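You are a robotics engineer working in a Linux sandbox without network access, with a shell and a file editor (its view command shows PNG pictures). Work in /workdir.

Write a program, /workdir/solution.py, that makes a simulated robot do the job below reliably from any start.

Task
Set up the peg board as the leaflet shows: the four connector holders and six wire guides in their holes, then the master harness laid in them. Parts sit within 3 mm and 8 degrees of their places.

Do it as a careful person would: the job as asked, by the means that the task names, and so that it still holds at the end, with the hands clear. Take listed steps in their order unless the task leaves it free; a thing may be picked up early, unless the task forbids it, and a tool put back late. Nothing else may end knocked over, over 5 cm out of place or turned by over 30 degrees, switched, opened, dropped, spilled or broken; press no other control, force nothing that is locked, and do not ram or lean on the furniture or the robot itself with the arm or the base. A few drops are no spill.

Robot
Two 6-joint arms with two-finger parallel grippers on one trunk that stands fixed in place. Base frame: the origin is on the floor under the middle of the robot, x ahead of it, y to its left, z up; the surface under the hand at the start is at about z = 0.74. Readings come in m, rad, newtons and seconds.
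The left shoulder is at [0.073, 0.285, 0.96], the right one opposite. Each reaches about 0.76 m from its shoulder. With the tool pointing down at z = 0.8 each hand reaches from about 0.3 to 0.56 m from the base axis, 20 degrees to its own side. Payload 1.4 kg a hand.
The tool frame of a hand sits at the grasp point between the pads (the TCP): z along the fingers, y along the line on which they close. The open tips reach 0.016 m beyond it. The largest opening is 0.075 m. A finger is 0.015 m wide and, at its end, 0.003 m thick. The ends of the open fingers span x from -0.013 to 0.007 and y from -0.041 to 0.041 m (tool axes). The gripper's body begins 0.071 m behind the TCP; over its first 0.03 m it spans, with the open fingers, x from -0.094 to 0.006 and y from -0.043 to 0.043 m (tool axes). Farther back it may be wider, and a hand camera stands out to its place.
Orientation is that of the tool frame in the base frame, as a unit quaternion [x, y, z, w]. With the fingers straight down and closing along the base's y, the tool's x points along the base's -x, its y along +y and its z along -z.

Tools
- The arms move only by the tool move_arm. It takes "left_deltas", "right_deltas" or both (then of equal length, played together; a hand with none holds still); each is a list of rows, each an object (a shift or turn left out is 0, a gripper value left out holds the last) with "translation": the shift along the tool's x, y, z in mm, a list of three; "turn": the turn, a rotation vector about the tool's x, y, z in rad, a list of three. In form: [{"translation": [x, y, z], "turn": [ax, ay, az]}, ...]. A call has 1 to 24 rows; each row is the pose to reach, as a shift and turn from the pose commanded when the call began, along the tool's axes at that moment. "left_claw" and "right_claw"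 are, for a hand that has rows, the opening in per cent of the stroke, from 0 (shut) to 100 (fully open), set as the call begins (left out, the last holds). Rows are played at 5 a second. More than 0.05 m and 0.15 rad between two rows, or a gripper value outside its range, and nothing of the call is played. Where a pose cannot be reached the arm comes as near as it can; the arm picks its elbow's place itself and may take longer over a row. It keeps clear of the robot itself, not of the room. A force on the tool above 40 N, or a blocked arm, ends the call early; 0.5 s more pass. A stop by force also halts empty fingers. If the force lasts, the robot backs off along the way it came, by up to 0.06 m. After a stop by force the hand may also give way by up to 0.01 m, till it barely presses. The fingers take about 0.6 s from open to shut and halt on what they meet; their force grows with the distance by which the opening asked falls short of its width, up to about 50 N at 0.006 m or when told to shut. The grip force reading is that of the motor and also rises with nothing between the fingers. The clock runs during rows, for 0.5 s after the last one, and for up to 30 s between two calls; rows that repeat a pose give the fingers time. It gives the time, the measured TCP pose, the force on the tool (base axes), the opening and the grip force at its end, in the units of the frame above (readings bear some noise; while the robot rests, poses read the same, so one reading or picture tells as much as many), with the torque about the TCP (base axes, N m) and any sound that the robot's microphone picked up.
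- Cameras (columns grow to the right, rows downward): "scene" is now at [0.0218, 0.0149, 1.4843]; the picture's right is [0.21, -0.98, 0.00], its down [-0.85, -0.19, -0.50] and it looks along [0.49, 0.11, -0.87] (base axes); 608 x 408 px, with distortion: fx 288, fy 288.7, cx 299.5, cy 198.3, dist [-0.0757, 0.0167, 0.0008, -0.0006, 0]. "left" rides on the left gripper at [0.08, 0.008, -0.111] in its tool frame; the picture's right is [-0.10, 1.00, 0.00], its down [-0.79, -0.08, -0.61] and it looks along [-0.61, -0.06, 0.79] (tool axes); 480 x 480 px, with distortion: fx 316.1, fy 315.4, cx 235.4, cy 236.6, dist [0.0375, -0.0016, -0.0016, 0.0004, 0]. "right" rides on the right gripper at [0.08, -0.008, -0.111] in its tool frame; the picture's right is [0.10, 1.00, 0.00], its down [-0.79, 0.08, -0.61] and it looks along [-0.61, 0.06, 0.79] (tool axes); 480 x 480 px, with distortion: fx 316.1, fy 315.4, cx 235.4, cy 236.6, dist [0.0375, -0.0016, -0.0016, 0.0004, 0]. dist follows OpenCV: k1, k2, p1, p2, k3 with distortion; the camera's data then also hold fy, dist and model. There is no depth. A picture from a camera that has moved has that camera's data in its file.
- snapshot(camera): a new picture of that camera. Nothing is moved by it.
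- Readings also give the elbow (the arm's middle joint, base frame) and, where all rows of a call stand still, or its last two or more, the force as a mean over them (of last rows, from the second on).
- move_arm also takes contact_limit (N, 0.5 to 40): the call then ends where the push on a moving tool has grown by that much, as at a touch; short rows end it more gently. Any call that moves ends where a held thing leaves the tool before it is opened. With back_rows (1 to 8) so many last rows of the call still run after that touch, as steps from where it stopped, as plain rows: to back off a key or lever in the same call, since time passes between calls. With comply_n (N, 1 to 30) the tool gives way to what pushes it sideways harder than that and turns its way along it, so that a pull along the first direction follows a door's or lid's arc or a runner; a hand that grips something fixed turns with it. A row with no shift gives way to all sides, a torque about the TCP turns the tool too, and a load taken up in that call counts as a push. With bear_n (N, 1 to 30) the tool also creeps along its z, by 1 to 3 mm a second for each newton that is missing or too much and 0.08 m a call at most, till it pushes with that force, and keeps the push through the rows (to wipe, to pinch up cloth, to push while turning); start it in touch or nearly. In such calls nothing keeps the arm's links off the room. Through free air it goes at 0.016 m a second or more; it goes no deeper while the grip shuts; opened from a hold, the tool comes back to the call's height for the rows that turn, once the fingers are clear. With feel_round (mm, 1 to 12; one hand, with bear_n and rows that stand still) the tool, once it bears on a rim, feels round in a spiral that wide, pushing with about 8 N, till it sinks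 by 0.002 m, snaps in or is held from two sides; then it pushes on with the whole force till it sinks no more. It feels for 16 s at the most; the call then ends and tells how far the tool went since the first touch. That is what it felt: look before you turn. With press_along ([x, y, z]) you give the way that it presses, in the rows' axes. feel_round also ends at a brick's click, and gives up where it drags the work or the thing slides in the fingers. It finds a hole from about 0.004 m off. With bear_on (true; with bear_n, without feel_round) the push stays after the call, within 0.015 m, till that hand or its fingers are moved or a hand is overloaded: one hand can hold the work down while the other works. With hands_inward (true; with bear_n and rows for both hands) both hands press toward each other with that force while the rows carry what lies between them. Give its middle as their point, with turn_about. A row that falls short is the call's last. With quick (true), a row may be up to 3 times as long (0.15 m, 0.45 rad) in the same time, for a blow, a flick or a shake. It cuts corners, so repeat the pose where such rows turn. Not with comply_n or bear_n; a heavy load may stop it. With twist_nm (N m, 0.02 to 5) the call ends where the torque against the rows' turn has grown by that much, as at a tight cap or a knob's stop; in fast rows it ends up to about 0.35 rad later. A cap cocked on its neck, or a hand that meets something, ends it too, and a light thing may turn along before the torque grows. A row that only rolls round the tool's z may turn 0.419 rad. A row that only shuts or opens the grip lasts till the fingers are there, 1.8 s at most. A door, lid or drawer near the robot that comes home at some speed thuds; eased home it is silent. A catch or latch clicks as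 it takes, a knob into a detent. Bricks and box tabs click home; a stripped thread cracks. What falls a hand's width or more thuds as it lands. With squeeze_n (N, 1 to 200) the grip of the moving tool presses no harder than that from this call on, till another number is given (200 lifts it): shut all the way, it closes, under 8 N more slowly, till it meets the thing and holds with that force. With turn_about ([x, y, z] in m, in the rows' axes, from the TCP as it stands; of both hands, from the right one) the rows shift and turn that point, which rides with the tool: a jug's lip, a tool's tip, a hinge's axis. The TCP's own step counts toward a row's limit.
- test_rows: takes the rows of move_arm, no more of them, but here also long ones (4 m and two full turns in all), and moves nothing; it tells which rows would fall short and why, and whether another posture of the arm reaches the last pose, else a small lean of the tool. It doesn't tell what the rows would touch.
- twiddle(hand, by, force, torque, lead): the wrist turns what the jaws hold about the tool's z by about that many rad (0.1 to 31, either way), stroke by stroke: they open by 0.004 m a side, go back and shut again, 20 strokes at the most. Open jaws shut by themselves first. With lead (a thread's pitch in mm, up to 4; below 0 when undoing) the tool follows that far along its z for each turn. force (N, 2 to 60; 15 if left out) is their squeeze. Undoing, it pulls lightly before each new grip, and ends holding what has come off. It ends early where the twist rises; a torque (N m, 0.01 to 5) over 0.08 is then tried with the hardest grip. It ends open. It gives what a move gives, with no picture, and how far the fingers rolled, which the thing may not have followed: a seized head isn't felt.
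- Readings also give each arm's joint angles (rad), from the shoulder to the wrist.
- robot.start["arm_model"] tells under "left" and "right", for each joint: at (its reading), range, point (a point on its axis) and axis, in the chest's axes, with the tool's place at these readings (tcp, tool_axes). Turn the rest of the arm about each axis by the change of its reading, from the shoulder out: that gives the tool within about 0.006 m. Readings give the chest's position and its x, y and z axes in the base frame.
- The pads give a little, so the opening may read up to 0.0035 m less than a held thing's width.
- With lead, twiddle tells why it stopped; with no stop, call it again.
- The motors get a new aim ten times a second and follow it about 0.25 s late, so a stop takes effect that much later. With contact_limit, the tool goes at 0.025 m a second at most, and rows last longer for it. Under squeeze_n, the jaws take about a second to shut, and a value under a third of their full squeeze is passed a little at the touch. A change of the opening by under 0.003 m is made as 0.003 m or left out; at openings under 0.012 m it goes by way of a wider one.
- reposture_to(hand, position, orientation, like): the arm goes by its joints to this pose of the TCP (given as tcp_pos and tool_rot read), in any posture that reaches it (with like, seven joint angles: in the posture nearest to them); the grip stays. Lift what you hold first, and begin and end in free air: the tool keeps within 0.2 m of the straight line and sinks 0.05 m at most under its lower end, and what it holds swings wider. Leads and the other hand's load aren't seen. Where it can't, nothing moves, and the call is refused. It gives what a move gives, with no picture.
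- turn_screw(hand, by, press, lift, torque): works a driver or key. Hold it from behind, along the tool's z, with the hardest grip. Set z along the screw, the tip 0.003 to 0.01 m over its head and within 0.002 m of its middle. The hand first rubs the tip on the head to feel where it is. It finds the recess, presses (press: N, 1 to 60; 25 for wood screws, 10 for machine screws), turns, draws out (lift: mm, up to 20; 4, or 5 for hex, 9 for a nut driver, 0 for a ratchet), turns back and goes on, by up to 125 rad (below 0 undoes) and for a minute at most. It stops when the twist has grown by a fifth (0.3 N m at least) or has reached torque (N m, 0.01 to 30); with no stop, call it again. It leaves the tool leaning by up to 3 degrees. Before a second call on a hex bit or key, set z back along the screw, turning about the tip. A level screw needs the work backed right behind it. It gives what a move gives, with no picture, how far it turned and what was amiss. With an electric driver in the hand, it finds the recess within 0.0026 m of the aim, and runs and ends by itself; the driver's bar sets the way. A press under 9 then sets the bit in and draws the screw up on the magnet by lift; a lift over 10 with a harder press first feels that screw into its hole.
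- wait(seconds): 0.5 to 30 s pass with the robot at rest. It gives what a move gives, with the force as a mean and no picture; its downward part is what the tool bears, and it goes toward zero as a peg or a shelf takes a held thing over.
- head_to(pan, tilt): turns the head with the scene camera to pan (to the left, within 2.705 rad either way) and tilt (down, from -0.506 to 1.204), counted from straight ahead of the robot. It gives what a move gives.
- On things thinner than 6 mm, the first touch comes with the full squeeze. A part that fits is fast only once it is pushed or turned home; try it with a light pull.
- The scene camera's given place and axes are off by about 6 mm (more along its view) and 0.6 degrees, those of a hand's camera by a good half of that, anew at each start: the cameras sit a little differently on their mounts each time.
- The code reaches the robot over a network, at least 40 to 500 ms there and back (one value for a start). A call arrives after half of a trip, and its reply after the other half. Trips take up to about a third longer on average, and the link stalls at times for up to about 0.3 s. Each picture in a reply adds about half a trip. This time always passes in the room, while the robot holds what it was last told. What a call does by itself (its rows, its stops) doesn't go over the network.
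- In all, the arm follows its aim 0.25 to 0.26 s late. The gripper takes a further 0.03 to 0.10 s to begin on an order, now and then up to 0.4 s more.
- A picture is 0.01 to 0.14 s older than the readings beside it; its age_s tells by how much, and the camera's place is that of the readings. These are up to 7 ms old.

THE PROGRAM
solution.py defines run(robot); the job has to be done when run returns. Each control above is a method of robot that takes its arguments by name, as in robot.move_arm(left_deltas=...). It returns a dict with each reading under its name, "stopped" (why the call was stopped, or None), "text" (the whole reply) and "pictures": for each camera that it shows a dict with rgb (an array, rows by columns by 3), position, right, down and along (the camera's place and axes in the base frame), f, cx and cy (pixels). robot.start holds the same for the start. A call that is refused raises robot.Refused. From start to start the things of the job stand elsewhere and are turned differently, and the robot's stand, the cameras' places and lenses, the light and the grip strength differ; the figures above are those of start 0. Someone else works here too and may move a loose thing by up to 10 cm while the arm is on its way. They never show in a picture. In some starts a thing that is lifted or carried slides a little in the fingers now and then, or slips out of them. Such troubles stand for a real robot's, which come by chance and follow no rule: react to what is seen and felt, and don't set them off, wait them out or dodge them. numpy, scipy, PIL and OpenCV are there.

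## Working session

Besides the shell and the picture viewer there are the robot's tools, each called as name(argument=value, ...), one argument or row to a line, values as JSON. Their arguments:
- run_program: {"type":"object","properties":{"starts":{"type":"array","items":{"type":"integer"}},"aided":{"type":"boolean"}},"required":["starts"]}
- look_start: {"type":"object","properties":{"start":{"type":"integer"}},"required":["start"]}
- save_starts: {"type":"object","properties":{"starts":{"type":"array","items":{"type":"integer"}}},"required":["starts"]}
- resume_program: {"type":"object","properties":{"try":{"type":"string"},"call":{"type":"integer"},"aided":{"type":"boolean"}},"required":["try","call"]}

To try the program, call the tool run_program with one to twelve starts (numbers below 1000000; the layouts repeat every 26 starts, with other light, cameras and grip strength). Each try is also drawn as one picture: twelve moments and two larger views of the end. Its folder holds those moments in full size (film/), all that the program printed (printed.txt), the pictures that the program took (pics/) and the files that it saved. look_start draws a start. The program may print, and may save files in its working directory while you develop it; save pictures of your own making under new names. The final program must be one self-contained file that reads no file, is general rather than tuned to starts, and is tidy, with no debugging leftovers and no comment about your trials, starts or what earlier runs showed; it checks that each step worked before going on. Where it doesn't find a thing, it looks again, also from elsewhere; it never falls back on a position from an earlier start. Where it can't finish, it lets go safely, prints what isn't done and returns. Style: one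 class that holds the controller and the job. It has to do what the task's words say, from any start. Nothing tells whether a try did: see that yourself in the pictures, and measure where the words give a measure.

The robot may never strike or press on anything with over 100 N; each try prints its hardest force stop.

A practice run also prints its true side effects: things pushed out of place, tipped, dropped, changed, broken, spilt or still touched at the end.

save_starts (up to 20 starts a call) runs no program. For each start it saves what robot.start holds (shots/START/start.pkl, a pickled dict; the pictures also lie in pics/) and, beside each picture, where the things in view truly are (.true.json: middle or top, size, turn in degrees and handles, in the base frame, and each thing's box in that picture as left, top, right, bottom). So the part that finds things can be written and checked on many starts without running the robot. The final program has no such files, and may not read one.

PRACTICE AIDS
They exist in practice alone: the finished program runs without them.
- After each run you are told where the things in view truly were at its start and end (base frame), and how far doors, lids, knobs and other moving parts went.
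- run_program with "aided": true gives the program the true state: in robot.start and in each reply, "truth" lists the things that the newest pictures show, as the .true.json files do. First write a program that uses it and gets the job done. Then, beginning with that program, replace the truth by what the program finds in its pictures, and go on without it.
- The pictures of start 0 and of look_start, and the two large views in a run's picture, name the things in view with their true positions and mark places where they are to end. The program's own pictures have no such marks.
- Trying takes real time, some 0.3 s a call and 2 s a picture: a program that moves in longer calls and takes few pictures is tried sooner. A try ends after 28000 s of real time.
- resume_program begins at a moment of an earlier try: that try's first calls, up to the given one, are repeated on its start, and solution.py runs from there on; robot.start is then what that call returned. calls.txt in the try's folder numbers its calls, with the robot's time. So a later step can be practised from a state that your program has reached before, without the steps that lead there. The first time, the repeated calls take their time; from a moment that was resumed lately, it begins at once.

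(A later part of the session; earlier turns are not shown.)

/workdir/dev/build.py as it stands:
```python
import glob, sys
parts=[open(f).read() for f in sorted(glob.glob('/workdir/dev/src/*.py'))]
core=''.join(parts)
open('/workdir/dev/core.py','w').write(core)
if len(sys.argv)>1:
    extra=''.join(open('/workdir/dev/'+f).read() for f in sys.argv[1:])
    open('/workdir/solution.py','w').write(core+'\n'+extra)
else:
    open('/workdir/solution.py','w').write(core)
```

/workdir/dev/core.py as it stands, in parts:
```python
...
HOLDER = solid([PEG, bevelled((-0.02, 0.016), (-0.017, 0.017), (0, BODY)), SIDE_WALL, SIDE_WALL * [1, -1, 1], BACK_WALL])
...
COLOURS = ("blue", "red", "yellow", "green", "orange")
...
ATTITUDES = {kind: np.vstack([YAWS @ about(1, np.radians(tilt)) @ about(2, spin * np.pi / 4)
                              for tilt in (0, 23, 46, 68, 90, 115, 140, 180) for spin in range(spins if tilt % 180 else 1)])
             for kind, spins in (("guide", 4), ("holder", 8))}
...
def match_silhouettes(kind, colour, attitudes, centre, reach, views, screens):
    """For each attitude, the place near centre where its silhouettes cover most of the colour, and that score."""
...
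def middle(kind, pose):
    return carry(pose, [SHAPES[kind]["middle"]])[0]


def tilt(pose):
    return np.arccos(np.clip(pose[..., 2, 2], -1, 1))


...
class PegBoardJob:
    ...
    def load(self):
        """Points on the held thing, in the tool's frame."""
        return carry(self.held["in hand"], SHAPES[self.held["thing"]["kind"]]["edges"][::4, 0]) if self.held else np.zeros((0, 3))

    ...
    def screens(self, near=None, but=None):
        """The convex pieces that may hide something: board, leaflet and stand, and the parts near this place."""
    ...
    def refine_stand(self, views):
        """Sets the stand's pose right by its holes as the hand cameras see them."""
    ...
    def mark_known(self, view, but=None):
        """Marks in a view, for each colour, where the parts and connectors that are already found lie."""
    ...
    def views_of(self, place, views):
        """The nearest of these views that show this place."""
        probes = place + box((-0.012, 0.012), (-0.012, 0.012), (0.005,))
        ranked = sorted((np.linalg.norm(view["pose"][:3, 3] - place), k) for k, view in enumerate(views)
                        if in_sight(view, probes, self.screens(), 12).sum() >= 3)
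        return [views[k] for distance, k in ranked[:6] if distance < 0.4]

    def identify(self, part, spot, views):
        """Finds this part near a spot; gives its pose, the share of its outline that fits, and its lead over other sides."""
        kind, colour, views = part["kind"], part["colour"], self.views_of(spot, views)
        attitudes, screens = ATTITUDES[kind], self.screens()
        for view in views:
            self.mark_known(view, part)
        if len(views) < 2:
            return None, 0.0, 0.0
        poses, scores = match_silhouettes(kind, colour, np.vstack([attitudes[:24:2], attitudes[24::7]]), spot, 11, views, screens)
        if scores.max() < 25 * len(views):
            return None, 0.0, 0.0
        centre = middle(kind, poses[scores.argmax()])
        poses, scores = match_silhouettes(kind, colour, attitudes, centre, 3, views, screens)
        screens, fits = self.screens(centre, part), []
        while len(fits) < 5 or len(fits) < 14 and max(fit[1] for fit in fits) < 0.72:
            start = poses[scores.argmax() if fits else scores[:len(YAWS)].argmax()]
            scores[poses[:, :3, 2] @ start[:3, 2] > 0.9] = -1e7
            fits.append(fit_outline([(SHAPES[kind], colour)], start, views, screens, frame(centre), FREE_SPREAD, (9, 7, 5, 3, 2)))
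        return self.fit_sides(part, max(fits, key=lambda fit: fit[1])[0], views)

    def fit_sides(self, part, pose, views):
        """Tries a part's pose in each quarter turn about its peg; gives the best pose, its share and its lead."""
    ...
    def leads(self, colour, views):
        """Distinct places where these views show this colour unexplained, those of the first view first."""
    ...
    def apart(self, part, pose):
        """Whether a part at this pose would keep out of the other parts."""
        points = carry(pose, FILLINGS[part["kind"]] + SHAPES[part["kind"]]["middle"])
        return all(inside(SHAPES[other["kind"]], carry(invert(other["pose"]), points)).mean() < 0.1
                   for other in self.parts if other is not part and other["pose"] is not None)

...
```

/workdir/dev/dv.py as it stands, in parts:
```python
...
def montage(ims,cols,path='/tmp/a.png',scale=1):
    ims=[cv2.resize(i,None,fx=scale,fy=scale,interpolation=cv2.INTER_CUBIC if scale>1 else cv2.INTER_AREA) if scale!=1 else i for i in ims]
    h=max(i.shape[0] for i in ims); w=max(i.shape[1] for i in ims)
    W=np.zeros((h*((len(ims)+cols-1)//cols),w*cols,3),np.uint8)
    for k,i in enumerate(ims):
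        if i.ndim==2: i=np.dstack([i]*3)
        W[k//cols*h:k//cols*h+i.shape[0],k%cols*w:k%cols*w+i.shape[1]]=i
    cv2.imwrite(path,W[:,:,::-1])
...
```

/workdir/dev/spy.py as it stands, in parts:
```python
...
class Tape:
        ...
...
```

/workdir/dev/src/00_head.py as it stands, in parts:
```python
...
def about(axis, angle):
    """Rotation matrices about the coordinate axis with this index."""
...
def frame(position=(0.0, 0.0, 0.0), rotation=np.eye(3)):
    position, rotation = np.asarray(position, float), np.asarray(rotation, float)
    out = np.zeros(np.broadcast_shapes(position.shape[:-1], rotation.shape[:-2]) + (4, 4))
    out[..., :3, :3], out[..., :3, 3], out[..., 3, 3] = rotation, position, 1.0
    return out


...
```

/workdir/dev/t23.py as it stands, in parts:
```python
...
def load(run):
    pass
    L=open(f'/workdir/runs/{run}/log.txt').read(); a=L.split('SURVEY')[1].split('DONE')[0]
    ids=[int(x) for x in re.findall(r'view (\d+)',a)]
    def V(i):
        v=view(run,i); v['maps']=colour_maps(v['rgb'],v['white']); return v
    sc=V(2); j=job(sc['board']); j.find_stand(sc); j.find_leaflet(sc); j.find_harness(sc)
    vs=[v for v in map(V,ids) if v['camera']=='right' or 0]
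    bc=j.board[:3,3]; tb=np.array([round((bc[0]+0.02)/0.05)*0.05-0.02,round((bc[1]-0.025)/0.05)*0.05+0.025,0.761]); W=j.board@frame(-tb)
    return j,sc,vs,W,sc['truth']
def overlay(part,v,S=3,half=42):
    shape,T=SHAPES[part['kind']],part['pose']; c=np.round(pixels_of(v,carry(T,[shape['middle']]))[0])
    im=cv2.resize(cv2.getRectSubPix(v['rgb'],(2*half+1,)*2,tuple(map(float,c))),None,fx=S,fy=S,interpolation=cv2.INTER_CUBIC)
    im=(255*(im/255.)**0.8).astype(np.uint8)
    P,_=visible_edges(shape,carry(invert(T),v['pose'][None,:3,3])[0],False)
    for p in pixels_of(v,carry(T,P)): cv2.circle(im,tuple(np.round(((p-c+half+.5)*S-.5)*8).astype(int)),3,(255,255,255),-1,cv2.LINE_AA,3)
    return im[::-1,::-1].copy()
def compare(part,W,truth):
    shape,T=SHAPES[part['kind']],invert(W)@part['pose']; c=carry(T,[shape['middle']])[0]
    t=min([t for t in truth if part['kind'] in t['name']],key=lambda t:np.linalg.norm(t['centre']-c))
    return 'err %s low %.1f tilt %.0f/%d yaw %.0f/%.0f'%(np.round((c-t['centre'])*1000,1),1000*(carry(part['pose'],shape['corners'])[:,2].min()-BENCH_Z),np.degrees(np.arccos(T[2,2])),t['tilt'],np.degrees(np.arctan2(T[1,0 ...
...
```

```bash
        s.r=robot; s.start=robot.start; s.Refused=robot.Refused; s.f=open('tape.pkl','wb'); pickle.dump(dict(robot.start),s.f); s.n=0; os.makedirs('v',exist_ok=True)
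    def __getattr__(s,name):
        def f(**kw):
            try: r=getattr(s.r,name)(**kw)
            except s.Refused as e:
                pickle.dump((name,kw,str(e)),s.f); s.f.flush(); raise
            d=dict(r); d['pictures']={}
            for c,p in (r.get('pictures') or {}).items():
                s.n+=1; cv2.imwrite('v/%04d.png'%s.n,np.ascontiguousarray(p['rgb'][:,:,::-1])); d['pictures'][c]=dict(p,rgb=s.n)
            pickle.dump((name,kw,d),s.f); s.f.flush(); return r
        return f
def mm(x): return np.round(np.asarray(x)*1000,1).tolist()
class Spy(PegBoardJob):
    def __init__(s, robot, log='log.txt'):
        super().__init__(robot); s.f=open(log,'w'); s.nv=0; s.nc=0; s.truth=[]; s.moves=[]; s.last=None
    def log(s,*a): builtins.print('[%d %.0f]'%(s.nc,s.state['clock']),*a,file=s.f,flush=True)
    def W(s):
        bc=s.board[:3,3]; return s.board@frame(-np.array([round((bc[0]+0.02)/0.05)*0.05-0.02,round((bc[1]-0.025)/0.05)*0.05+0.025,0.761]))
    def name(s,t): return t['colour']+str(next(i for i,x in enumerate(s.things) if x is t))
    def at(s,T):
        L=invert(s.board)@T; return '(%.0f,%.0f,%.0f t%.0f y%.0f)'%(*L[:3,3]*1000,np.degrees(tilt(L)),np.degrees(np.arctan2(L[1,0],L[0,0])))
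    def true(s,t,pose):
        c=[x for x in s.truth if t['kind'] in x['name']]
        if pose is None or not c: return ''
        T=invert(s.W())@pose; m=middle(t['kind'],T); x=min(c,key=lambda x:np.linalg.norm(x['centre']-m))
        return 'TRUE err %s tilt %.0f/%d yaw %.0f/%.0f'%(mm(m-x['centre']),np.degrees(tilt(T)),x['tilt'],np.degrees(np.arctan2(T[1,0],T[0,0])),x['yaw'])
    def call(s,control,**kw):
        s.nc+=1
        r=super().call(control,**kw)
        if r.get('truth'): s.truth=r['truth']
        if r.get('stopped') or 'reach' in r['text']: s.log('STOP',control,r.get('stopped'),[l for l in r['text'].split('\n') if 'reach' in l])
        return r
    def look(s,camera):
        v=super().look(camera); s.nv+=1; v['id']=s.nv; s.last=v; return v
    def survey(s,spots,*a):
        n=s.nv; r=super().survey(spots,*a); s.log('survey',len(spots),'spots, views',n+1,'-',s.nv,'cpu %.0f'%time.process_time()); return r
    def use(s,h):
        new=h not in s.calibrated; super().use(h)
        if new: s.log('calibrated',h,len(s.fixes[h]),'tips',h in s.fingertips)
    def identify(s,p,spot,views):
        r=super().identify(p,spot,views); s.log(' identify',s.name(p),mm(spot-s.board[:3,3])[:2],'share %.2f lead %.2f'%r[1:],r[0] is not None and s.at(r[0]),s.true(p,r[0])); return r
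    def note(s,t,pose):
        super().note(t,pose)
        if t['moves'] or pose is None or t is s.harness: s.log(' note',s.name(t),pose is not None and s.at(pose),'seat',t['seat'],s.true(t,pose))
    def take_stock(s): s.log('STOCK'); super().take_stock(); s.log('stock done; missing',[s.name(t) for t in s.things if t['pose'] is None],s.stand is not None,s.leaflet is not None)
    def inspect(s): s.log('INSPECT'); super().inspect()
    def refit(s,t,start,views,*a,**k):
        r=super().refit(t,start,views,*a,**k); s.fit=r; s.fits=getattr(s,'fits',[])+[round(r[1],2)]; return r
    def confirm(s,h,t,d):
        p0=t['pose']; s.fits=[]
        try: return super().confirm(h,t,d)
        finally: e=step_between(p0,s.fit[0]); s.log('  confirm v%d'%s.nv,int(s.last['fixed']),s.fits,'moved',mm(s.fit[0][:3,3]-p0[:3,3]),'%.1f deg'%np.degrees(np.linalg.norm(e[:3])),s.true(t,s.fit[0]))
    def check_hold(s,h):
        g0=s.held['in hand']; t=s.held['thing']; s.fits=[]; g=super().check_hold(h); e=step_between(np.eye(4),s.held['in hand']@invert(g0))
        s.log('  hold v%d'%s.nv,int(s.last['fixed']),'w%.1f'%(1000*s.width(h)),s.fits[0],len(s.fits)>1 and max(s.fits[1:]),'chg',mm(e[3:]),np.round(np.degrees(e[:3]),1).tolist(),s.true(t,s.tool(h)@g)); return g
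    def take(s,t,h,g,target):
        G=GRASPS[t['kind']]; s.log('TAKE',s.name(t),s.at(t['pose']),h,'g%d w%.0f'%(g,G['width'][g]*1000),'lean %.0f>%.0f'%tuple(180-np.degrees(tilt(T@G['pose'][g])) for T in(t['pose'],target)),'to',s.at(target),'cpu %.0f'%time.process_time())
        super().take(t,h,g,target)
    def glide(s,h,*goals,**k):
        e=super().glide(h,*goals,**k); s.trace=getattr(s,'trace',[])+[mm(goals[-1][:3,:3]@e[3:])]; return e
    def set_opening(s,h,o):
        super().set_opening(h,o)
        if o==0: s.log('  grip w%.1f'%(1000*s.width(h)),'glides',s.trace[-4:])
    def land(s,h,tip,mouth):
        n=s.nc; super().land(h,tip,mouth); s.log('  land',s.nc-n-1,'steps',mm(carry(s.tool(h),tip)[0]-mouth)); s.trace=[]
    def relax(s,h): s.log('  pushed',s.trace[-4:],s.state[h+'_contact_force']); super().relax(h)
    def insert(s,h,t): s.log(' insert',s.at(t)); super().insert(h,t)
    def lay(s,h,t): s.log(' lay',s.at(t)); super().lay(h,t)
    def advance(s):
        try: super().advance()
        except Exception as e: s.log('TROUBLE',repr(e)); raise
def run(robot):
    s=Spy(Tape(robot))
    try: s.run()
    except Exception: s.log('CRASH',traceback.format_exc())
    s.log('END cpu %.0f'%time.process_time(),[t['seat'] for t in s.things])
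EOF
cat > rp.py <<'EOF'
import sys, pickle
exec(open('/workdir/dev/core.py').read()+open('/workdir/dev/spy.py').read())
from dv import montage
class End(Exception): pass
class Replay:
    class Refused(Exception): pass
    def __init__(s,run,stop=10**9):
        s.dir=f'/workdir/runs/{run}/'; s.f=open(s.dir+'tape.pkl','rb'); s.start=pickle.load(s.f); s.n=0; s.stop=stop
    def __getattr__(s,name):
        def f(**kw):
            s.n+=1
            if s.n>s.stop: raise End('stop')
            try: n,k,r=pickle.load(s.f)
            except EOFError: raise End('eof')
            if n!=name: raise End('diverged at %d: %s vs %s'%(s.n,name,n))
            if isinstance(r,str): raise s.Refused(r)
            for p in r['pictures'].values(): p['rgb']=cv2.imread(s.dir+'v/%04d.png'%p['rgb'])[:,:,::-1].copy()
            return r
        return f
def replay(run,stop=10**9,cls=None):
    s=(cls or Spy)(Replay(run,stop),'/tmp/replay.txt')
    try: s.run()
    except End as e: print('replay ends:',e); s.tb=sys.exc_info()[2]
    return s
def overlay(kind,T,v,S=3,half=42,shape=None):
    shape=shape or SHAPES[kind]; c=np.round(pixels_of(v,carry(T,[shape['middle']]))[0]) if half<200 else np.array([240,240])
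    im=cv2.resize(cv2.getRectSubPix(v['rgb'],(2*half+1,)*2,tuple(map(float,c))),None,fx=S,fy=S,interpolation=cv2.INTER_CUBIC)
    im=(255*(im/255.)**0.8).astype(np.uint8)
    P,_=visible_edges(shape,carry(invert(T),v['pose'][None,:3,3])[0],False); P=carry(T,P); P=P[in_sight(v,P,[])]
    for p in pixels_of(v,P): cv2.circle(im,tuple(np.round(((p-c+half+.5)*S-.5)*8).astype(int)),3,(255,255,255),-1,cv2.LINE_AA,3)
    return im
if __name__=='__main__': replay(sys.argv[1])
EOF
python3 build.py spy.py; python3 -c "import pyflakes" 2>&1; python3 -c "
import core" ; wc core.py
```

```text
Traceback (most recent call last):
  File "<string>", line 1, in <module>
    import pyflakes
ModuleNotFoundError: No module named 'pyflakes'
  1805  12590 103394 core.py
```

```bash
cd /workdir/dev; cat > lint.py <<'EOF'
import ast,sys,builtins,symtable
src=open(sys.argv[1] if len(sys.argv)>1 else 'core.py').read(); tree=ast.parse(src)
top=symtable.symtable(src,'x','exec'); defined={s.get_name() for s in top.get_symbols() if s.is_assigned() or s.is_imported() or s.is_namespace()}
used=set()
def walk(t):
    for s in t.get_symbols():
        if s.is_global() and s.is_referenced():
            used.add(s.get_name())
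            if s.get_name() not in defined and not hasattr(builtins,s.get_name()): print('undefined',s.get_name(),'in',t.get_name())
        if t.get_type()=='function' and s.is_local() and s.get_name() in defined: print('shadow',s.get_name(),'in',t.get_name())
        if t.get_type()=='function' and s.is_local() and not s.is_referenced() and s.get_name() not in('_','self','.0') and not any(s.get_name() in [x.get_name() for x in c.get_symbols()] or c.get_children() for c in t.get_children()): print('unused local',s.get_name(),'in',t.get_name())
    for c in t.get_children(): walk(c)
walk(top); used|={s.get_name() for s in top.get_symbols() if s.is_referenced()}
print('unused globals',sorted(defined-used))
st=set();ld=set()
for n in ast.walk(tree):
    if isinstance(n,ast.Attribute) and isinstance(n.value,ast.Name) and n.value.id=='self': (st if isinstance(n.ctx,ast.Store) else ld).add(n.attr)
    if isinstance(n,ast.ClassDef): st|={f.name for f in n.body if isinstance(f,ast.FunctionDef)}
print('undefined attrs',ld-st,'unused attrs',st-ld)
print('long lines',sum(len(l)>140 for l in src.split('\n')),max(map(len,src.split('\n'))))
EOF
python3 lint.py
sed -i 's/j.find_harness(sc)/j.harness["pose"]=j.find_harness(sc)/' t23.py
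cat > t27.py <<'EOF'
from t23 import *
for run in sys.argv[1:]:
    j,sc,vs,W,truth=load(run); j.refine_stand(vs); print(run)
    for part in j.parts:
        for sp in j.leads(part['colour'],[sc]+vs):
            t=time.time(); pose,share,lead=j.identify(part,sp,vs)
            if pose is None: print(part['colour'],'none',sp); continue
            ok=j.apart(part,pose); part['pose']=pose; print(' %-6s share %.2f lead %.2f'%(part['colour'],share,lead),ok,compare(part,W,truth),'t %.1f'%(time.time()-t))
            break
    print(' leftovers',{c:len(j.leads(c,[sc]+vs)) for c in COLOURS})
EOF
python3 t27.py 014_start2 014_start3
```

```text
shadow back in invert
shadow x in project
shadow y in project
shadow x in bevelled
shadow y in bevelled
shadow z in bevelled
unused local inner in bevelled
unused local outside in wall
unused local profile in wall
shadow x in wall
shadow z in wall
unused local across in cable
unused local ring in cable
shadow shape in inside
unused local points in inside
shadow shape in visible_edges
shadow lowest in clearance
shadow middle in clearance
shadow x in genexpr
shadow y in genexpr
shadow y in genexpr
shadow rows in finger_spheres
shadow z in finger_spheres
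shadow back in finger_spheres
shadow thick in finger_spheres
shadow y in finger_spheres
shadow x in finger_spheres
unused local elbow in arm_spheres
unused local knuckle in arm_spheres
shadow kind in blocks_of
unused local pose in blocks_of
shadow rows in colour_maps
shadow colour in match
shadow inside in match
shadow shape in pieces_of
unused local pose in pieces_of
shadow shape in planes_of
unused local pose in planes_of
unused local width in gripper_planes
shadow inside in in_sight
shadow shape in filling
shadow kind in match_silhouettes
shadow colour in match_silhouettes
shadow lowest in match_silhouettes
shadow shape in edge_points
shadow colour in find_edges
shadow rows in fit_outline
shadow shape in fit_outline
shadow colour in fit_outline
shadow shape in crease_contrast
shadow shape in coverage
shadow colour in coverage
shadow kind in grasp_table
unused local reach in genexpr
shadow kind in lowest
shadow kind in middle
shadow kind in levelled
shadow kind in likenesses
shadow colour in __init__
shadow kind in __init__
shadow rows in play
unused local marks in joint_path
shadow x in dark_spots
shadow y in dark_spots
shadow rows in dark_spots
shadow x in find_fingertips
shadow y in find_fingertips
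shadow tilt in find_board
unused local but in obstacles
unused local half in find_leaflet
shadow y in find_leaflet
shadow z in find_leaflet
unused local depth in genexpr
shadow colour in mark_known
shadow colour in spots
shadow rows in spots
shadow cable in find_harness
shadow colour in find_harness
shadow shape in find_harness
shadow c in find_harness
shadow c in genexpr
unused local probes in survey
unused local screens in survey
shadow kind in identify
shadow colour in identify
shadow kind in fit_sides
shadow shape in fit_sides
shadow colour in refit
shadow shape in refit
shadow colour in find_parts
shadow colour in leads
shadow shape in measure_harness
unused local taken in goals
shadow colour in goals
unused local quarters in spare_holes
shadow kind in resting_places
shadow tilt in resting_places
unused local gap in vacant
shadow kind in grasp_costs
unused local blocks in holds
unused local wanted in holds
shadow kind in holds
shadow spin in confirm
shadow kind in take
unused local fall in check_hold
shadow kind in choose_place
shadow kind in put
shadow kind in next_move
unused local kind in next_move
unused globals ['EX', 'filling', 'run', 'spins']
undefined attrs set() unused attrs {'run', '__init__'}
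long lines 13 153
014_start2
 blue   share 0.92 lead 0.36 True err [1.4 0.9 1. ] low 0.9 tilt 90/90 yaw 42/-92 t 0.6
 red    share 0.81 lead 0.19 True err [ 2.1 -0.2 -1.7] low -1.7 tilt 0/0 yaw -26/-26 t 0.8
 yellow share 0.80 lead 0.23 True err [ 0.5  1.5 -1.1] low -1.1 tilt 0/0 yaw -135/-134 t 0.7
green none [ 0.2552 -0.2547  0.764 ]
green none [ 0.253  -0.5356  0.764 ]
green none [ 0.2491 -0.2922  0.764 ]
 orange share 0.86 lead 1.10 True err [0.6 0.4 1.6] low 1.6 tilt 0/0 yaw 95/-85 t 0.5
 orange share 0.90 lead 1.17 True err [0.3 0.6 1.5] low 1.5 tilt 0/0 yaw -162/18 t 0.5
 orange share 0.88 lead 0.99 True err [-0.2  0.4  0.2] low 0.2 tilt 0/0 yaw -125/-125 t 0.4
 orange share 0.88 lead 1.13 True err [ 0.3  0.8 -0.5] low -0.5 tilt 0/0 yaw 99/99 t 0.6
 orange share 0.80 lead 0.88 True err [0.1 0.2 1.9] low 1.7 tilt 89/90 yaw 21/-159 t 0.5
 orange share 0.91 lead 1.18 True err [-0.6  0.5  0.3] low 0.3 tilt 0/0 yaw -105/-104 t 0.6
 leftovers {'blue': 0, 'red': 0, 'yellow': 1, 'green': 3, 'orange': 0}
014_start3
 blue   share 0.81 lead 0.25 True err [ 0.6 -0.1  0.4] low 0.7 tilt 48/48 yaw -93/-93 t 1.3
 red    share 0.88 lead 0.26 True err [-2.1  0.9  0.3] low 0.3 tilt 0/0 yaw 54/54 t 0.7
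 yellow share 0.56 lead 0.20 True err [ 6.8 -0.9  5.9] low 7.8 tilt 73/0 yaw -16/165 t 1.0
 green  share 0.72 lead 0.19 True err [ 0.4 -0.1  0.4] low 0.7 tilt 48/48 yaw 165/164 t 0.6
 orange share 0.81 lead 1.04 True err [0.6 0.7 0.2] low 0.2 tilt 0/0 yaw -88/93 t 0.5
 orange share 0.82 lead 1.11 True err [0.1 0.5 0.2] low 0.2 tilt 0/0 yaw 169/-10 t 0.4
 orange share 0.91 lead 1.18 True err [ 0.9 -0.3  0.9] low 0.9 tilt 0/0 yaw 168/-12 t 0.3
 orange share 0.76 lead 0.93 True err [-0.  -0.2  0.3] low 0.3 tilt nan/0 yaw -174/7 t 0.5
 orange share 0.91 lead 1.20 True err [-0.1  0.5  0.3] low 0.3 tilt 0/0 yaw 117/117 t 0.6
 orange share 0.91 lead 1.13 True err [1.  0.7 1.6] low 1.6 tilt 0/0 yaw -142/37 t 0.3
 leftovers {'blue': 2, 'red': 0, 'yellow': 0, 'green': 1, 'orange': 0}/workdir/dev/t23.py:23: RuntimeWarning: invalid value encountered in arccos
  return 'err %s low %.1f tilt %.0f/%d yaw %.0f/%.0f'%(np.round((c-t['centre'])*1000,1),1000*(carry(part['pose'],shape['corners'])[:,2].min()-BENCH_Z),np.degrees(np.arccos(T[2,2])),t['tilt'],np.degrees(np.arctan2(T[1,0],T[0,0])),t['yaw'])
```

```bash
cd /workdir/dev; cat > t28.py <<'EOF'
from t23 import *
j,sc,vs,W,truth=load('014_start3'); p=j.parts[2]
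t=[t for t in truth if 'holder' in t['name'] and abs(t['centre'][0]-0.608)<0.002][0]
T=W@frame(t['centre'],about(2,np.radians(t['yaw'])))@frame(-HOLDER['middle']); sp=j.leads('yellow',[sc])[0]; V=j.views_of(sp,vs)
for v in V: j.mark_known(v,p)
print(sp,middle('holder',T)); r=j.fit_sides(p,T,V); print(r[1:]); p['pose']=r[0]; print(compare(p,W,truth))
ims=[overlay(p,v,2,70) for v in V]+[overlay(p,dict(v,rgb=np.dstack([v['maps']['yellow']//2]*3)),2,70) for v in V]
montage(ims,len(V))
A=ATTITUDES['holder']
poses,scores=match_silhouettes('holder','yellow',np.vstack([A[:24:2],A[24::7]]),sp,11,V,j.screens()); c=middle('holder',poses[scores.argmax()]); print(c,scores.max())
poses,scores=match_silhouettes('holder','yellow',A,c,3,V,j.screens()); print(scores.max(),scores[:24].round(),middle('holder',poses[scores[:24].argmax()]))
EOF
python3 t28.py
```

```text
[ 0.6035 -0.2043  0.764 ] [ 0.6057 -0.2033  0.76  ]
(np.float64(0.9321599824121697), np.float64(0.36528062986132537))
err [-0.2  0.5  0.5] low 0.5 tilt 0/0 yaw 165/165
[ 0.6085 -0.2018  0.7715] 995.0393
988.15753 [813. 752. 754. 778. 871. 935. 897. 833. 828. 845. 930. 985. 947. 861. 844. 847. 922. 988. 924. 844. 802. 792. 835. 859.] [ 0.6035 -0.2043  0.764 ]
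```

View /tmp/a.png

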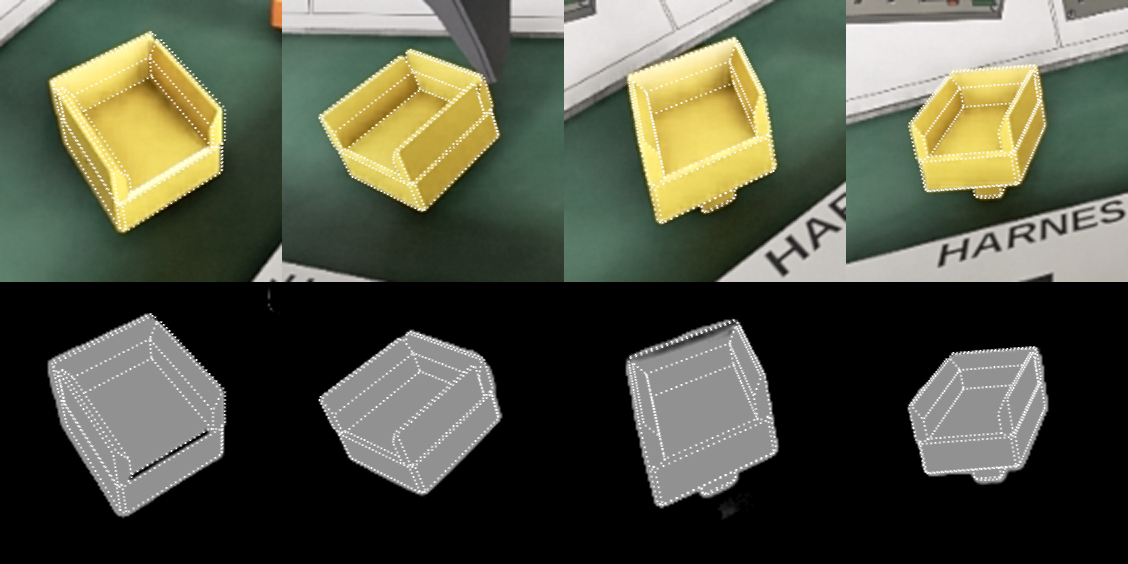

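```bash
cd /workdir/dev; cat > ed.py <<'EOF'
import glob
def sub(old,new,n=1):
    hits=[(p,open(p).read()) for p in sorted(glob.glob('/workdir/dev/src/*.py'))]; hits=[(p,s) for p,s in hits if old in s]
    assert sum(s.count(old) for p,s in hits)==n,(old,[(p,s.count(old)) for p,s in hits])
    for p,s in hits: open(p,'w').write(s.replace(old,new))
def method(name,new):
    import re
    for p in sorted(glob.glob('/workdir/dev/src/*.py')):
        s=open(p).read(); m=re.search(r'^( *)def %s\('%name,s,re.M)
        if m:
            ind=m.group(1); e=re.search(r'\n\n+(?= {0,%d}\S)'%len(ind),s[m.end():]); end=m.end()+e.start()+1 if e else len(s)
            open(p,'w').write(s[:m.start()]+new.strip('\n')+'\n'+s[end:]); return
    raise KeyError(name)
EOF
python3 - <<'EOF'
from ed import *
sub('''        poses, scores = match_silhouettes(kind, colour, attitudes, centre, 3, views, screens)
''','''        poses, scores = match_silhouettes(kind, colour, attitudes, centre, 5, views, screens)
''')
sub('''        return self.fit_sides(part, max(fits, key=lambda fit: fit[1])[0], views)
''','''        best = None, 0.0, 0.0
        for pose, _, _ in sorted(fits, key=lambda fit: -fit[1] - 0.1 * (tilt(fit[0]) < 0.15))[:5]:
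            best = max(best, self.fit_sides(part, pose, views), key=lambda fit: fit[1])
            if best[1] > 0.76:
                break
        return best
''')
EOF
python3 build.py spy.py; python3 t27.py 014_start0 014_start1 014_start3 014_start4 2>&1 | grep -v orange
```

```text
/workdir/dev/t23.py:23: RuntimeWarning: invalid value encountered in arccos
  return 'err %s low %.1f tilt %.0f/%d yaw %.0f/%.0f'%(np.round((c-t['centre'])*1000,1),1000*(carry(part['pose'],shape['corners'])[:,2].min()-BENCH_Z),np.degrees(np.arccos(T[2,2])),t['tilt'],np.degrees(np.arctan2(T[1,0],T[0,0])),t['yaw'])
014_start0
 blue   share 0.89 lead 0.30 True err [-0.5  1.2 -0.3] low -0.4 tilt 90/90 yaw -174/-85 t 0.6
 red    share 0.87 lead 0.29 True err [-0.1  0.9 -0.1] low -0.2 tilt 90/90 yaw -113/69 t 0.6
 yellow share 0.84 lead 0.29 True err [-1.4  0.3  0.4] low 0.7 tilt 46/46 yaw -64/-64 t 0.7
 green  share 0.60 lead 0.15 True err [0.3 0.8 0.3] low 0.8 tilt 49/48 yaw -165/-165 t 1.4
014_start1
 blue   share 0.90 lead 0.25 True err [ 0.2 -0.8  1.5] low 1.5 tilt 0/0 yaw 5/5 t 0.6
 red    share 0.89 lead 0.22 True err [-0.1 -0.5  0.4] low 0.4 tilt 0/0 yaw 11/11 t 0.8
 yellow share 0.89 lead 0.25 True err [-0.7  0.5  0.6] low 0.9 tilt 46/46 yaw 68/68 t 0.8
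 green  share 0.88 lead 0.22 True err [-0.   0.1  0.3] low 0.7 tilt 49/48 yaw -99/-99 t 0.7
014_start3
 blue   share 0.81 lead 0.25 True err [ 0.6 -0.1  0.4] low 0.7 tilt 48/48 yaw -93/-93 t 1.1
 red    share 0.88 lead 0.26 True err [-2.1  0.9  0.3] low 0.3 tilt 0/0 yaw 54/54 t 0.6
 yellow share 0.93 lead 0.36 True err [-0.2  0.5  0.5] low 0.5 tilt 0/0 yaw 165/165 t 0.6
 green  share 0.72 lead 0.19 True err [ 0.4 -0.1  0.4] low 0.7 tilt 48/48 yaw 165/164 t 1.2
014_start4
 blue   share 0.78 lead 0.19 True err [-0.  -0.2  0. ] low 0.3 tilt 48/48 yaw -89/-89 t 0.9
 red    share 0.83 lead 0.27 True err [-0.6  0.2  0.2] low 0.2 tilt 0/0 yaw 71/71 t 0.8
 yellow share 0.90 lead 0.31 True err [0.4 0.1 1.5] low 1.8 tilt 46/46 yaw 10/9 t 0.8
 green  share 0.77 lead 0.20 True err [-0.3  0.1 -0.4] low -0.4 tilt 0/0 yaw 1/1 t 0.8
```

run_program(
  starts=[5,0],
  aided=true,
)

```text
start 5: the program ran to its end; ended at 3217 s after 1490 calls; force stops 0; side effects: none; picture: runs/017_start5/film.png
truly, at the start (base frame, m): wire guide middle [0.276, -0.364, 0.768], turned -158.0 degrees; wire guide middle [0.268, -0.478, 0.768], turned -48.0 degrees; wire guide middle [0.272, -0.209, 0.768], turned -158.0 degrees; wire guide middle [0.389, -0.588, 0.768], turned 78.0 degrees; wire guide middle [0.698, -0.483, 0.768], turned -81.0 degrees; wire guide middle [0.424, -0.642, 0.768], turned -108.0 degrees; connector holder middle [0.624, -0.361, 0.761], turned 90.0 degrees; connector holder middle [0.447, -0.584, 0.761], turned 14.0 degrees; connector holder middle [0.541, -0.666, 0.761], turned -88.0 degrees; connector holder middle [0.673, -0.433, 0.761], turned 44.0 degrees; master harness middle [0.411, 0.234, 0.748], turned -101.0 degrees; peg stand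 middle [0.435, -0.48, 0.75], turned -90.0 degrees
truly, at the end (base frame, m): wire guide middle [0.43, -0.275, 0.775], turned 90.0 degrees; wire guide middle [0.43, -0.075, 0.775], turned 90.0 degrees; wire guide middle [0.43, -0.175, 0.775], turned -90.0 degrees; wire guide middle [0.33, -0.275, 0.775], turned 90.0 degrees; wire guide middle [0.525, -0.347, 0.775], turned 177.0 degrees; wire guide middle [0.48, -0.125, 0.775], turned 0.0 degrees; connector holder middle [0.43, -0.023, 0.768], turned -90.0 degrees; connector holder middle [0.532, -0.125, 0.768], turned -180.0 degrees; connector holder middle [0.43, -0.327, 0.768], turned 90.0 degrees; connector holder middle [0.33, -0.327, 0.768], turned 91.0 degrees; master harness middle [0.411, 0.234, 0.748], turned -101.0 degrees; parts bin middle [0.34, 0.575, 0.777], turned -178.0 degrees; peg stand middle [0.435, -0.48, 0.75], turned -90.0 degrees
Setback: the orange guide is not where it was
Setback: the orange guide is not where it was
Setback: the orange guide is not where it was
Setback: the orange guide is not where it was
Setback: the orange guide is not where it was
Setback: no way was found for the orange guide
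Setback: the orange guide is not where it was
Setback: the orange guide is not where it was
Setback: the orange guide is not where it was
Setback: no way was found for the orange guide
Setback: the orange guide is not where it was
Setback: no way was found for the orange guide
Setback: the guide has slid in the fingers
Setback: the guide has slid in the fingers
Setback: the guide has slid in the fingers
Setback: the orange guide is not where it was
Setback: no way was found for the orange guide
Setback: no way was found for the orange guide
Setback: no way was found for the orange guide
Setback: no way was found for the orange guide
Not in place: the orange guide, the master harness

start 0: the program ran to its end; ended at 1259 s after 781 calls; force stops 0; side effects: none; picture: runs/017_start0/film.png
truly, at the start (base frame, m): wire guide middle [0.291, -0.44, 0.768], turned -100.0 degrees; wire guide middle [0.416, -0.223, 0.757], turned -90.0 degrees; wire guide middle [0.555, -0.227, 0.768], turned -83.0 degrees; wire guide middle [0.546, -0.11, 0.768], turned 35.0 degrees; wire guide middle [0.617, -0.28, 0.768], turned -51.0 degrees; wire guide middle [0.622, -0.335, 0.768], turned -52.0 degrees; connector holder middle [0.42, -0.449, 0.758], turned -85.0 degrees; connector holder middle [0.564, -0.33, 0.757], turned -64.0 degrees; connector holder middle [0.353, -0.446, 0.758], turned 69.0 degrees; connector holder middle [0.217, -0.208, 0.758], turned -165.0 degrees; master harness middle [0.399, 0.38, 0.748], turned -131.0 degrees; peg stand middle [0.385, -0.33, 0.75], turned -90.0 degrees
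truly, at the end (base frame, m): wire guide middle [0.38, -0.025, 0.775], turned -90.0 degrees; wire guide middle [0.43, 0.025, 0.775], turned 180.0 degrees; wire guide middle [0.38, -0.125, 0.775], turned -90.0 degrees; wire guide middle [0.28, -0.125, 0.775], turned -90.0 degrees; wire guide middle [0.38, 0.075, 0.775], turned 89.0 degrees; wire guide middle [0.33, -0.075, 0.775], turned -180.0 degrees; connector holder middle [0.38, 0.127, 0.768], turned -90.0 degrees; connector holder middle [0.482, 0.025, 0.768], turned 180.0 degrees; connector holder middle [0.38, -0.177, 0.768], turned 91.0 degrees; connector holder middle [0.28, -0.177, 0.768], turned 90.0 degrees; master harness middle [0.38, -0.026, 0.783], turned -90.0 degrees; parts bin middle [0.29, 0.725, 0.777], turned -178.0 degrees; wire spool middle [0.27, -0.735, 0.77], turned 0.0 degrees; peg stand middle [0.385, -0.33, 0.75], turned -90.0 degrees
The peg board is set up and the harness is laid in.
```

```bash
cd /workdir/runs/017_start0; cut -c1-190 log.txt | head -90
```

```text
[28 50] calibrated left 8 tips True
[51 95] calibrated right 9 tips True
[51 95] STOCK
[98 174] survey 10 spots, views 21 - 41 cpu 9
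[98 174]  identify blue0 [29.9, -426.2] share 0.88 lead 0.30 (41,-416,-5 t90 y-128) TRUE err [0.1, 1.0, -0.0] tilt 90/90 yaw -128/-85
[98 174]  identify red1 [-34.5, -420.2] share 0.86 lead 0.29 (-25,-414,-1 t90 y-71) TRUE err [0.6, 0.6, 0.0] tilt 90/90 yaw -71/69
[98 174]  identify yellow2 [177.4, -301.4] share 0.83 lead 0.30 (180,-309,-8 t46 y-64) TRUE err [-0.1, 0.2, 0.8] tilt 46/46 yaw -64/-64
[98 174]  identify green3 [-158.4, -181.9] share 0.57 lead 0.14 (-159,-181,-9 t49 y-165) TRUE err [0.2, 0.6, 0.4] tilt 49/48 yaw -165/-165
[98 174]  identify green3 [-93.2, -163.0] share 0.00 lead 0.00 False 
[98 174]  identify orange4 [25.4, -200.2] share 0.85 lead 0.83 (32,-210,-10 t63 y90) TRUE err [-0.3, -0.2, 0.1] tilt 63/62 yaw 90/-90
[98 174]  identify orange5 [-91.5, -416.0] share 0.91 lead 1.24 (-88,-415,-7 t0 y80) TRUE err [1.1, 0.4, -0.1] tilt 0/0 yaw 80/-100
[98 174]  identify orange6 [161.0, -86.8] share 0.90 lead 1.02 (166,-85,-7 t0 y-145) TRUE err [0.3, 0.3, 0.2] tilt 0/0 yaw -145/35
[98 174]  identify orange7 [230.1, -255.0] share 0.87 lead 0.93 (237,-254,-6 t0 y-51) TRUE err [-0.3, 0.5, 0.5] tilt 0/0 yaw -51/-51
[98 174]  identify orange8 [235.2, -311.2] share 0.86 lead 1.10 (242,-309,-6 t0 y128) TRUE err [0.1, 0.5, 0.7] tilt 0/0 yaw 128/-52
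[98 174]  identify orange9 [171.2, -204.0] share 0.88 lead 1.22 (175,-202,-7 t0 y97) TRUE err [-0.2, 0.0, 0.4] tilt 0/0 yaw 97/-83
[108 204] survey 2 spots, views 42 - 45 cpu 19
[108 204]  identify green3 [-158.4, -181.9] share 0.64 lead 0.13 (-159,-181,-9 t48 y-165) TRUE err [0.2, 0.6, 0.3] tilt 48/48 yaw -165/-165
[108 204] stock done; missing [] True True
[108 204] TAKE green3 (-159,-181,-9 t48 y-165) right g112 w34 lean 12>12 to (68,-68,12 t48 y135) cpu 32
[112 225]   confirm v46 1 [np.float64(0.71)] moved [0.1, 0.1, 0.0] 0.4 deg TRUE err [0.3, 0.7, 0.3] tilt 48/48 yaw -165/-165
[115 228]   confirm v47 1 [np.float64(0.71)] moved [0.1, 0.2, -0.4] 0.3 deg TRUE err [0.4, 0.9, -0.0] tilt 48/48 yaw -165/-165
[118 233]   grip w33.3 glides [[1.0, 1.2, -0.1], [0.4, 0.3, -0.0], [0.4, -0.4, 0.8]]
[120 236]   hold v48 1 w33.3 0.58 0.62 chg [-0.6, -0.0, -0.2] [-0.0, 0.8, 0.1] TRUE err [-0.1, 0.8, 0.5] tilt 47/48 yaw -165/-165
[123 241]   hold v49 1 w33.3 0.61 0.63 chg [-0.4, 0.2, 0.1] [0.3, 0.8, -0.0] TRUE err [0.3, 0.1, -0.3] tilt 47/49 yaw 136/136
[123 241]  lay (68,-68,12 t48 y135)
[125 243]   hold v50 1 w33.3 0.61 0.61 chg [-0.2, 0.0, 0.1] [0.1, 0.4, 0.0] TRUE err [-0.0, -0.4, -0.3] tilt 48/50 yaw 135/135
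[129 249]   pushed [[1.1, -1.2, -0.2], [-0.4, -0.6, -0.3], [-0.6, -0.3, -0.6], [0.6, 0.7, 3.1]] [-0.2, 0.0, 2.4]
[139 266] survey 1 spots, views 51 - 53 cpu 34
[139 266]  identify green3 [64.7, -64.9] share 0.79 lead 0.31 (68,-67,12 t48 y135) TRUE err [-0.1, -0.3, 0.2] tilt 48/48 yaw 135/135
[139 266]  note green3 (68,-67,12 t48 y135) seat None TRUE err [-0.1, -0.3, 0.2] tilt 48/48 yaw 135/135
[139 266] TAKE green3 (68,-67,12 t48 y135) right g486 w34 lean 26>22 to (-100,-150,0 t0 y90) cpu 34
[142 270]   confirm v54 1 [np.float64(0.56)] moved [1.9, -1.8, -5.0] 2.4 deg TRUE err [2.2, -2.1, -4.7] tilt 46/48 yaw 135/135
[145 274]   confirm v55 1 [np.float64(0.7)] moved [0.9, -1.1, -0.2] 1.6 deg TRUE err [3.0, -3.1, -5.1] tilt 48/48 yaw 135/135
[149 280]   grip w33.6 glides [[-1.9, 1.4, 1.3], [1.6, -1.3, 0.5], [-0.4, 0.4, -0.0], [-1.3, -0.1, -0.3]]
[151 283]   hold v56 1 w33.6 0.81 False chg [-0.5, 0.7, -2.1] [-0.2, 0.1, 0.1] TRUE err [3.3, -2.5, -4.1] tilt 48/48 yaw 134/134
[154 287]   hold v57 1 w33.6 0.7 0.86 chg [2.0, -0.8, -4.9] [-0.7, 0.0, -0.5] TRUE err [0.0, 0.0, 0.3] tilt 1/1 yaw 91/90
[154 287]  insert (-100,-150,0 t0 y90)
[156 289]   hold v58 1 w33.6 0.89 False chg [0.2, -0.1, -0.3] [-0.1, -0.3, 0.2] TRUE err [0.2, 0.2, -0.0] tilt 1/0 yaw 90/90
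[160 294]   land 2 steps [-0.8, 0.0, -2.6]
[162 297]   pushed [[0.6, -0.5, -0.2], [0.2, 0.2, 4.8]] [-1.5, -3.0, 9.4]
[167 304]   confirm v59 1 [np.float64(0.74)] moved [0.8, -0.2, -5.4] 0.1 deg TRUE err [0.8, -0.2, -5.4] tilt 0/0 yaw 90/90
[167 304]  note green3 (-99,-150,-5 t0 y90) seat None TRUE err [0.8, -0.2, -5.4] tilt 0/0 yaw 90/90
[167 304] TAKE green3 (-99,-150,-5 t0 y90) right g384 w34 lean 0>0 to (-100,-150,0 t0 y90) cpu 36
[171 312]   confirm v60 1 [np.float64(0.76)] moved [-0.6, 1.5, 2.1] 0.1 deg TRUE err [0.2, 1.3, -3.3] tilt 0/0 yaw 90/90
[174 316]   confirm v61 1 [np.float64(0.78)] moved [0.0, -0.7, 1.7] 0.1 deg TRUE err [0.2, 0.6, -1.6] tilt 0/0 yaw 90/90
[177 321]   grip w33.3 glides [[-0.5, -0.4, -0.3], [-0.4, -0.4, 0.4], [0.4, -0.2, 0.5], [1.0, 0.6, 0.4]]
[179 324]   hold v62 1 w33.3 0.85 False chg [0.1, 0.0, -1.2] [-0.1, -0.9, -0.2] TRUE err [0.3, 0.0, -0.2] tilt 1/0 yaw 90/90
[182 327]   hold v63 1 w33.3 0.87 False chg [0.2, -0.0, -0.4] [-0.1, 0.1, -0.1] TRUE err [0.4, 0.6, -0.0] tilt 0/1 yaw 90/90
[182 327]  insert (-100,-150,0 t0 y90)
[184 329]   hold v64 1 w33.3 0.81 0.81 chg [0.1, -0.0, -0.1] [0.1, -0.1, -0.0] TRUE err [-0.3, -0.2, -0.1] tilt 0/1 yaw 90/90
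[190 336]   land 4 steps [-0.1, 0.3, -2.0]
[192 339]   pushed [[0.0, 0.4, 0.9], [0.1, 0.3, 5.1]] [-0.9, -0.2, 7.6]
[197 346]   confirm v65 1 [np.float64(0.81)] moved [-0.2, 0.2, -0.1] 0.0 deg TRUE err [-0.2, 0.2, -0.1] tilt 0/0 yaw 90/90
[197 346]  note green3 (-100,-150,-0 t0 y90) seat 3 TRUE err [-0.2, 0.2, -0.1] tilt 0/0 yaw 90/90
[197 346] TAKE blue0 (41,-416,-5 t90 y-128) right g78 w34 lean 22>19 to (-68,82,12 t48 y45) cpu 46
[201 363]   confirm v66 0 [np.float64(0.93)] moved [-0.6, -0.0, 1.0] 0.2 deg TRUE err [-0.5, 1.0, 0.9] tilt 90/90 yaw -81/-85
[204 367]   confirm v67 0 [np.float64(0.93)] moved [-0.1, -0.8, 0.3] 0.4 deg TRUE err [-0.6, 0.2, 1.1] tilt 90/90 yaw -176/-85
[207 372]   grip w33.6 glides [[-3.2, -1.5, -0.7], [0.2, 1.7, 0.3], [0.0, -0.4, 0.3], [0.3, -0.5, -0.0]]
[209 376]   hold v68 0 w33.6 0.93 False chg [-0.2, -0.1, -1.0] [0.1, 0.3, 0.0] TRUE err [-0.0, -0.1, 1.1] tilt 90/90 yaw 138/148
[213 383]   hold v69 1 w33.6 0.92 False chg [0.1, 0.1, -0.1] [0.1, -0.1, 0.0] TRUE err [-0.6, -0.3, -0.2] tilt 49/49 yaw 45/46
[213 383]  lay (-68,82,12 t48 y45)
[215 385]   hold v70 1 w33.6 0.92 False chg [0.1, 0.0, -0.1] [0.0, -0.1, 0.0] TRUE err [-0.1, -0.2, 0.3] tilt 49/49 yaw 45/45
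[221 393]   pushed [[-1.0, -0.4, -0.6], [1.2, 0.3, 1.3], [0.1, -0.9, -1.0], [0.9, 0.5, 3.4]] [-0.5, -0.6, 4.1]
[231 411] survey 1 spots, views 71 - 73 cpu 47
[231 411]  identify blue0 [-64.7, 85.3] share 0.78 lead 0.38 (-65,82,12 t49 y44) TRUE err [-0.1, 0.6, 0.3] tilt 49/48 yaw 44/45
[231 411]  note blue0 (-65,82,12 t49 y44) seat None TRUE err [-0.1, 0.6, 0.3] tilt 49/48 yaw 44/45
[231 411] TAKE blue0 (-65,82,12 t49 y44) left g294 w34 lean 26>22 to (0,150,0 t0 y-90) cpu 47
[237 427]   confirm v74 1 [np.float64(0.89)] moved [-0.3, -0.0, -0.5] 0.8 deg TRUE err [-0.4, 0.5, -0.2] tilt 48/48 yaw 45/45
[240 430]   confirm v75 1 [np.float64(0.89)] moved [0.0, -0.1, 0.4] 0.9 deg TRUE err [-0.4, 0.4, 0.2] tilt 49/48 yaw 45/45
[243 435]   grip w33.6 glides [[-0.2, -0.3, 1.1], [0.2, 0.2, 0.1], [0.0, -0.5, -0.7], [-1.2, -0.3, 0.1]]
[245 438]   hold v76 1 w33.6 0.92 False chg [0.9, -0.2, -0.4] [0.1, 0.3, -0.0] TRUE err [-0.7, 0.0, 0.4] tilt 49/48 yaw 44/45
[249 448]   hold v77 1 w33.6 0.93 False chg [-0.1, 0.0, 0.1] [0.1, 0.0, -0.0] TRUE err [-0.3, 0.2, 0.3] tilt 0/1 yaw -90/-90
[249 448]  insert (0,150,0 t0 y-90)
[251 450]   hold v78 1 w33.6 0.94 False chg [-0.0, -0.0, -0.0] [0.1, 0.0, 0.0] TRUE err [0.2, 0.5, 0.0] tilt 1/1 yaw -90/-90
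[257 457]   land 4 steps [0.1, 0.3, -3.7]
[259 459]   pushed [[0.1, 0.4, 0.1], [0.5, -0.1, 4.8]] [0.0, 2.1, 6.3]
[264 466]   confirm v79 1 [np.float64(0.82)] moved [0.6, 0.1, -2.2] 0.2 deg TRUE err [0.6, 0.1, -2.2] tilt 0/0 yaw -90/-90
[264 466]  note blue0 (1,150,-2 t0 y-90) seat 0 TRUE err [0.6, 0.1, -2.2] tilt 0/0 yaw -90/-90
[264 466] TAKE red1 (-25,-414,-1 t90 y-71) right g750 w34 lean 23>28 to (-81,81,13 t40 y-45) cpu 52
[268 479]   confirm v80 0 [np.float64(0.92)] moved [-0.8, -0.7, 1.1] 0.2 deg TRUE err [-0.2, -0.1, 1.2] tilt 90/90 yaw -33/69
[271 482]   confirm v81 0 [np.float64(0.95)] moved [0.5, 0.3, 0.3] 0.1 deg TRUE err [0.2, 0.2, 1.4] tilt 90/90 yaw -36/69
[275 489]   grip w33.3 glides [[1.4, -1.8, -0.8], [0.9, -1.5, 1.1], [0.4, -0.7, -0.3], [0.7, 0.3, -0.1]]
[277 492]   hold v82 0 w33.3 0.92 False chg [-0.0, -0.0, 0.2] [0.1, -0.1, 0.1] TRUE err [-0.1, 0.2, 1.4] tilt 90/90 yaw -44/-54
[281 502]   hold v83 1 w33.3 0.9 False chg [0.2, -0.0, -0.2] [-0.1, -0.1, 0.1] TRUE err [0.5, 0.2, 0.4] tilt 40/40 yaw -44/-44
[281 502]  lay (-81,81,13 t40 y-45)
[283 504]   hold v84 1 w33.3 0.79 0.81 chg [-0.1, 0.0, 0.1] [-0.1, -0.1, 0.0] TRUE err [0.5, 0.1, 0.4] tilt 40/40 yaw -44/-44
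[290 513]   pushed [[0.3, 0.3, 2.1], [0.3, 0.3, 1.3], [0.1, -0.1, -1.5], [-0.2, 0.1, 3.1]] [1.1, -0.2, 5.4]
[300 531] survey 1 spots, views 85 - 87 cpu 53
[300 531]  identify red1 [-85.5, 85.7] share 0.94 lead 0.30 (-82,82,13 t40 y-45) TRUE err [-0.3, -0.0, 0.1] tilt 40/40 yaw -45/-45
[300 531]  note red1 (-82,82,13 t40 y-45) seat None TRUE err [-0.3, -0.0, 0.1] tilt 40/40 yaw -45/-45
```

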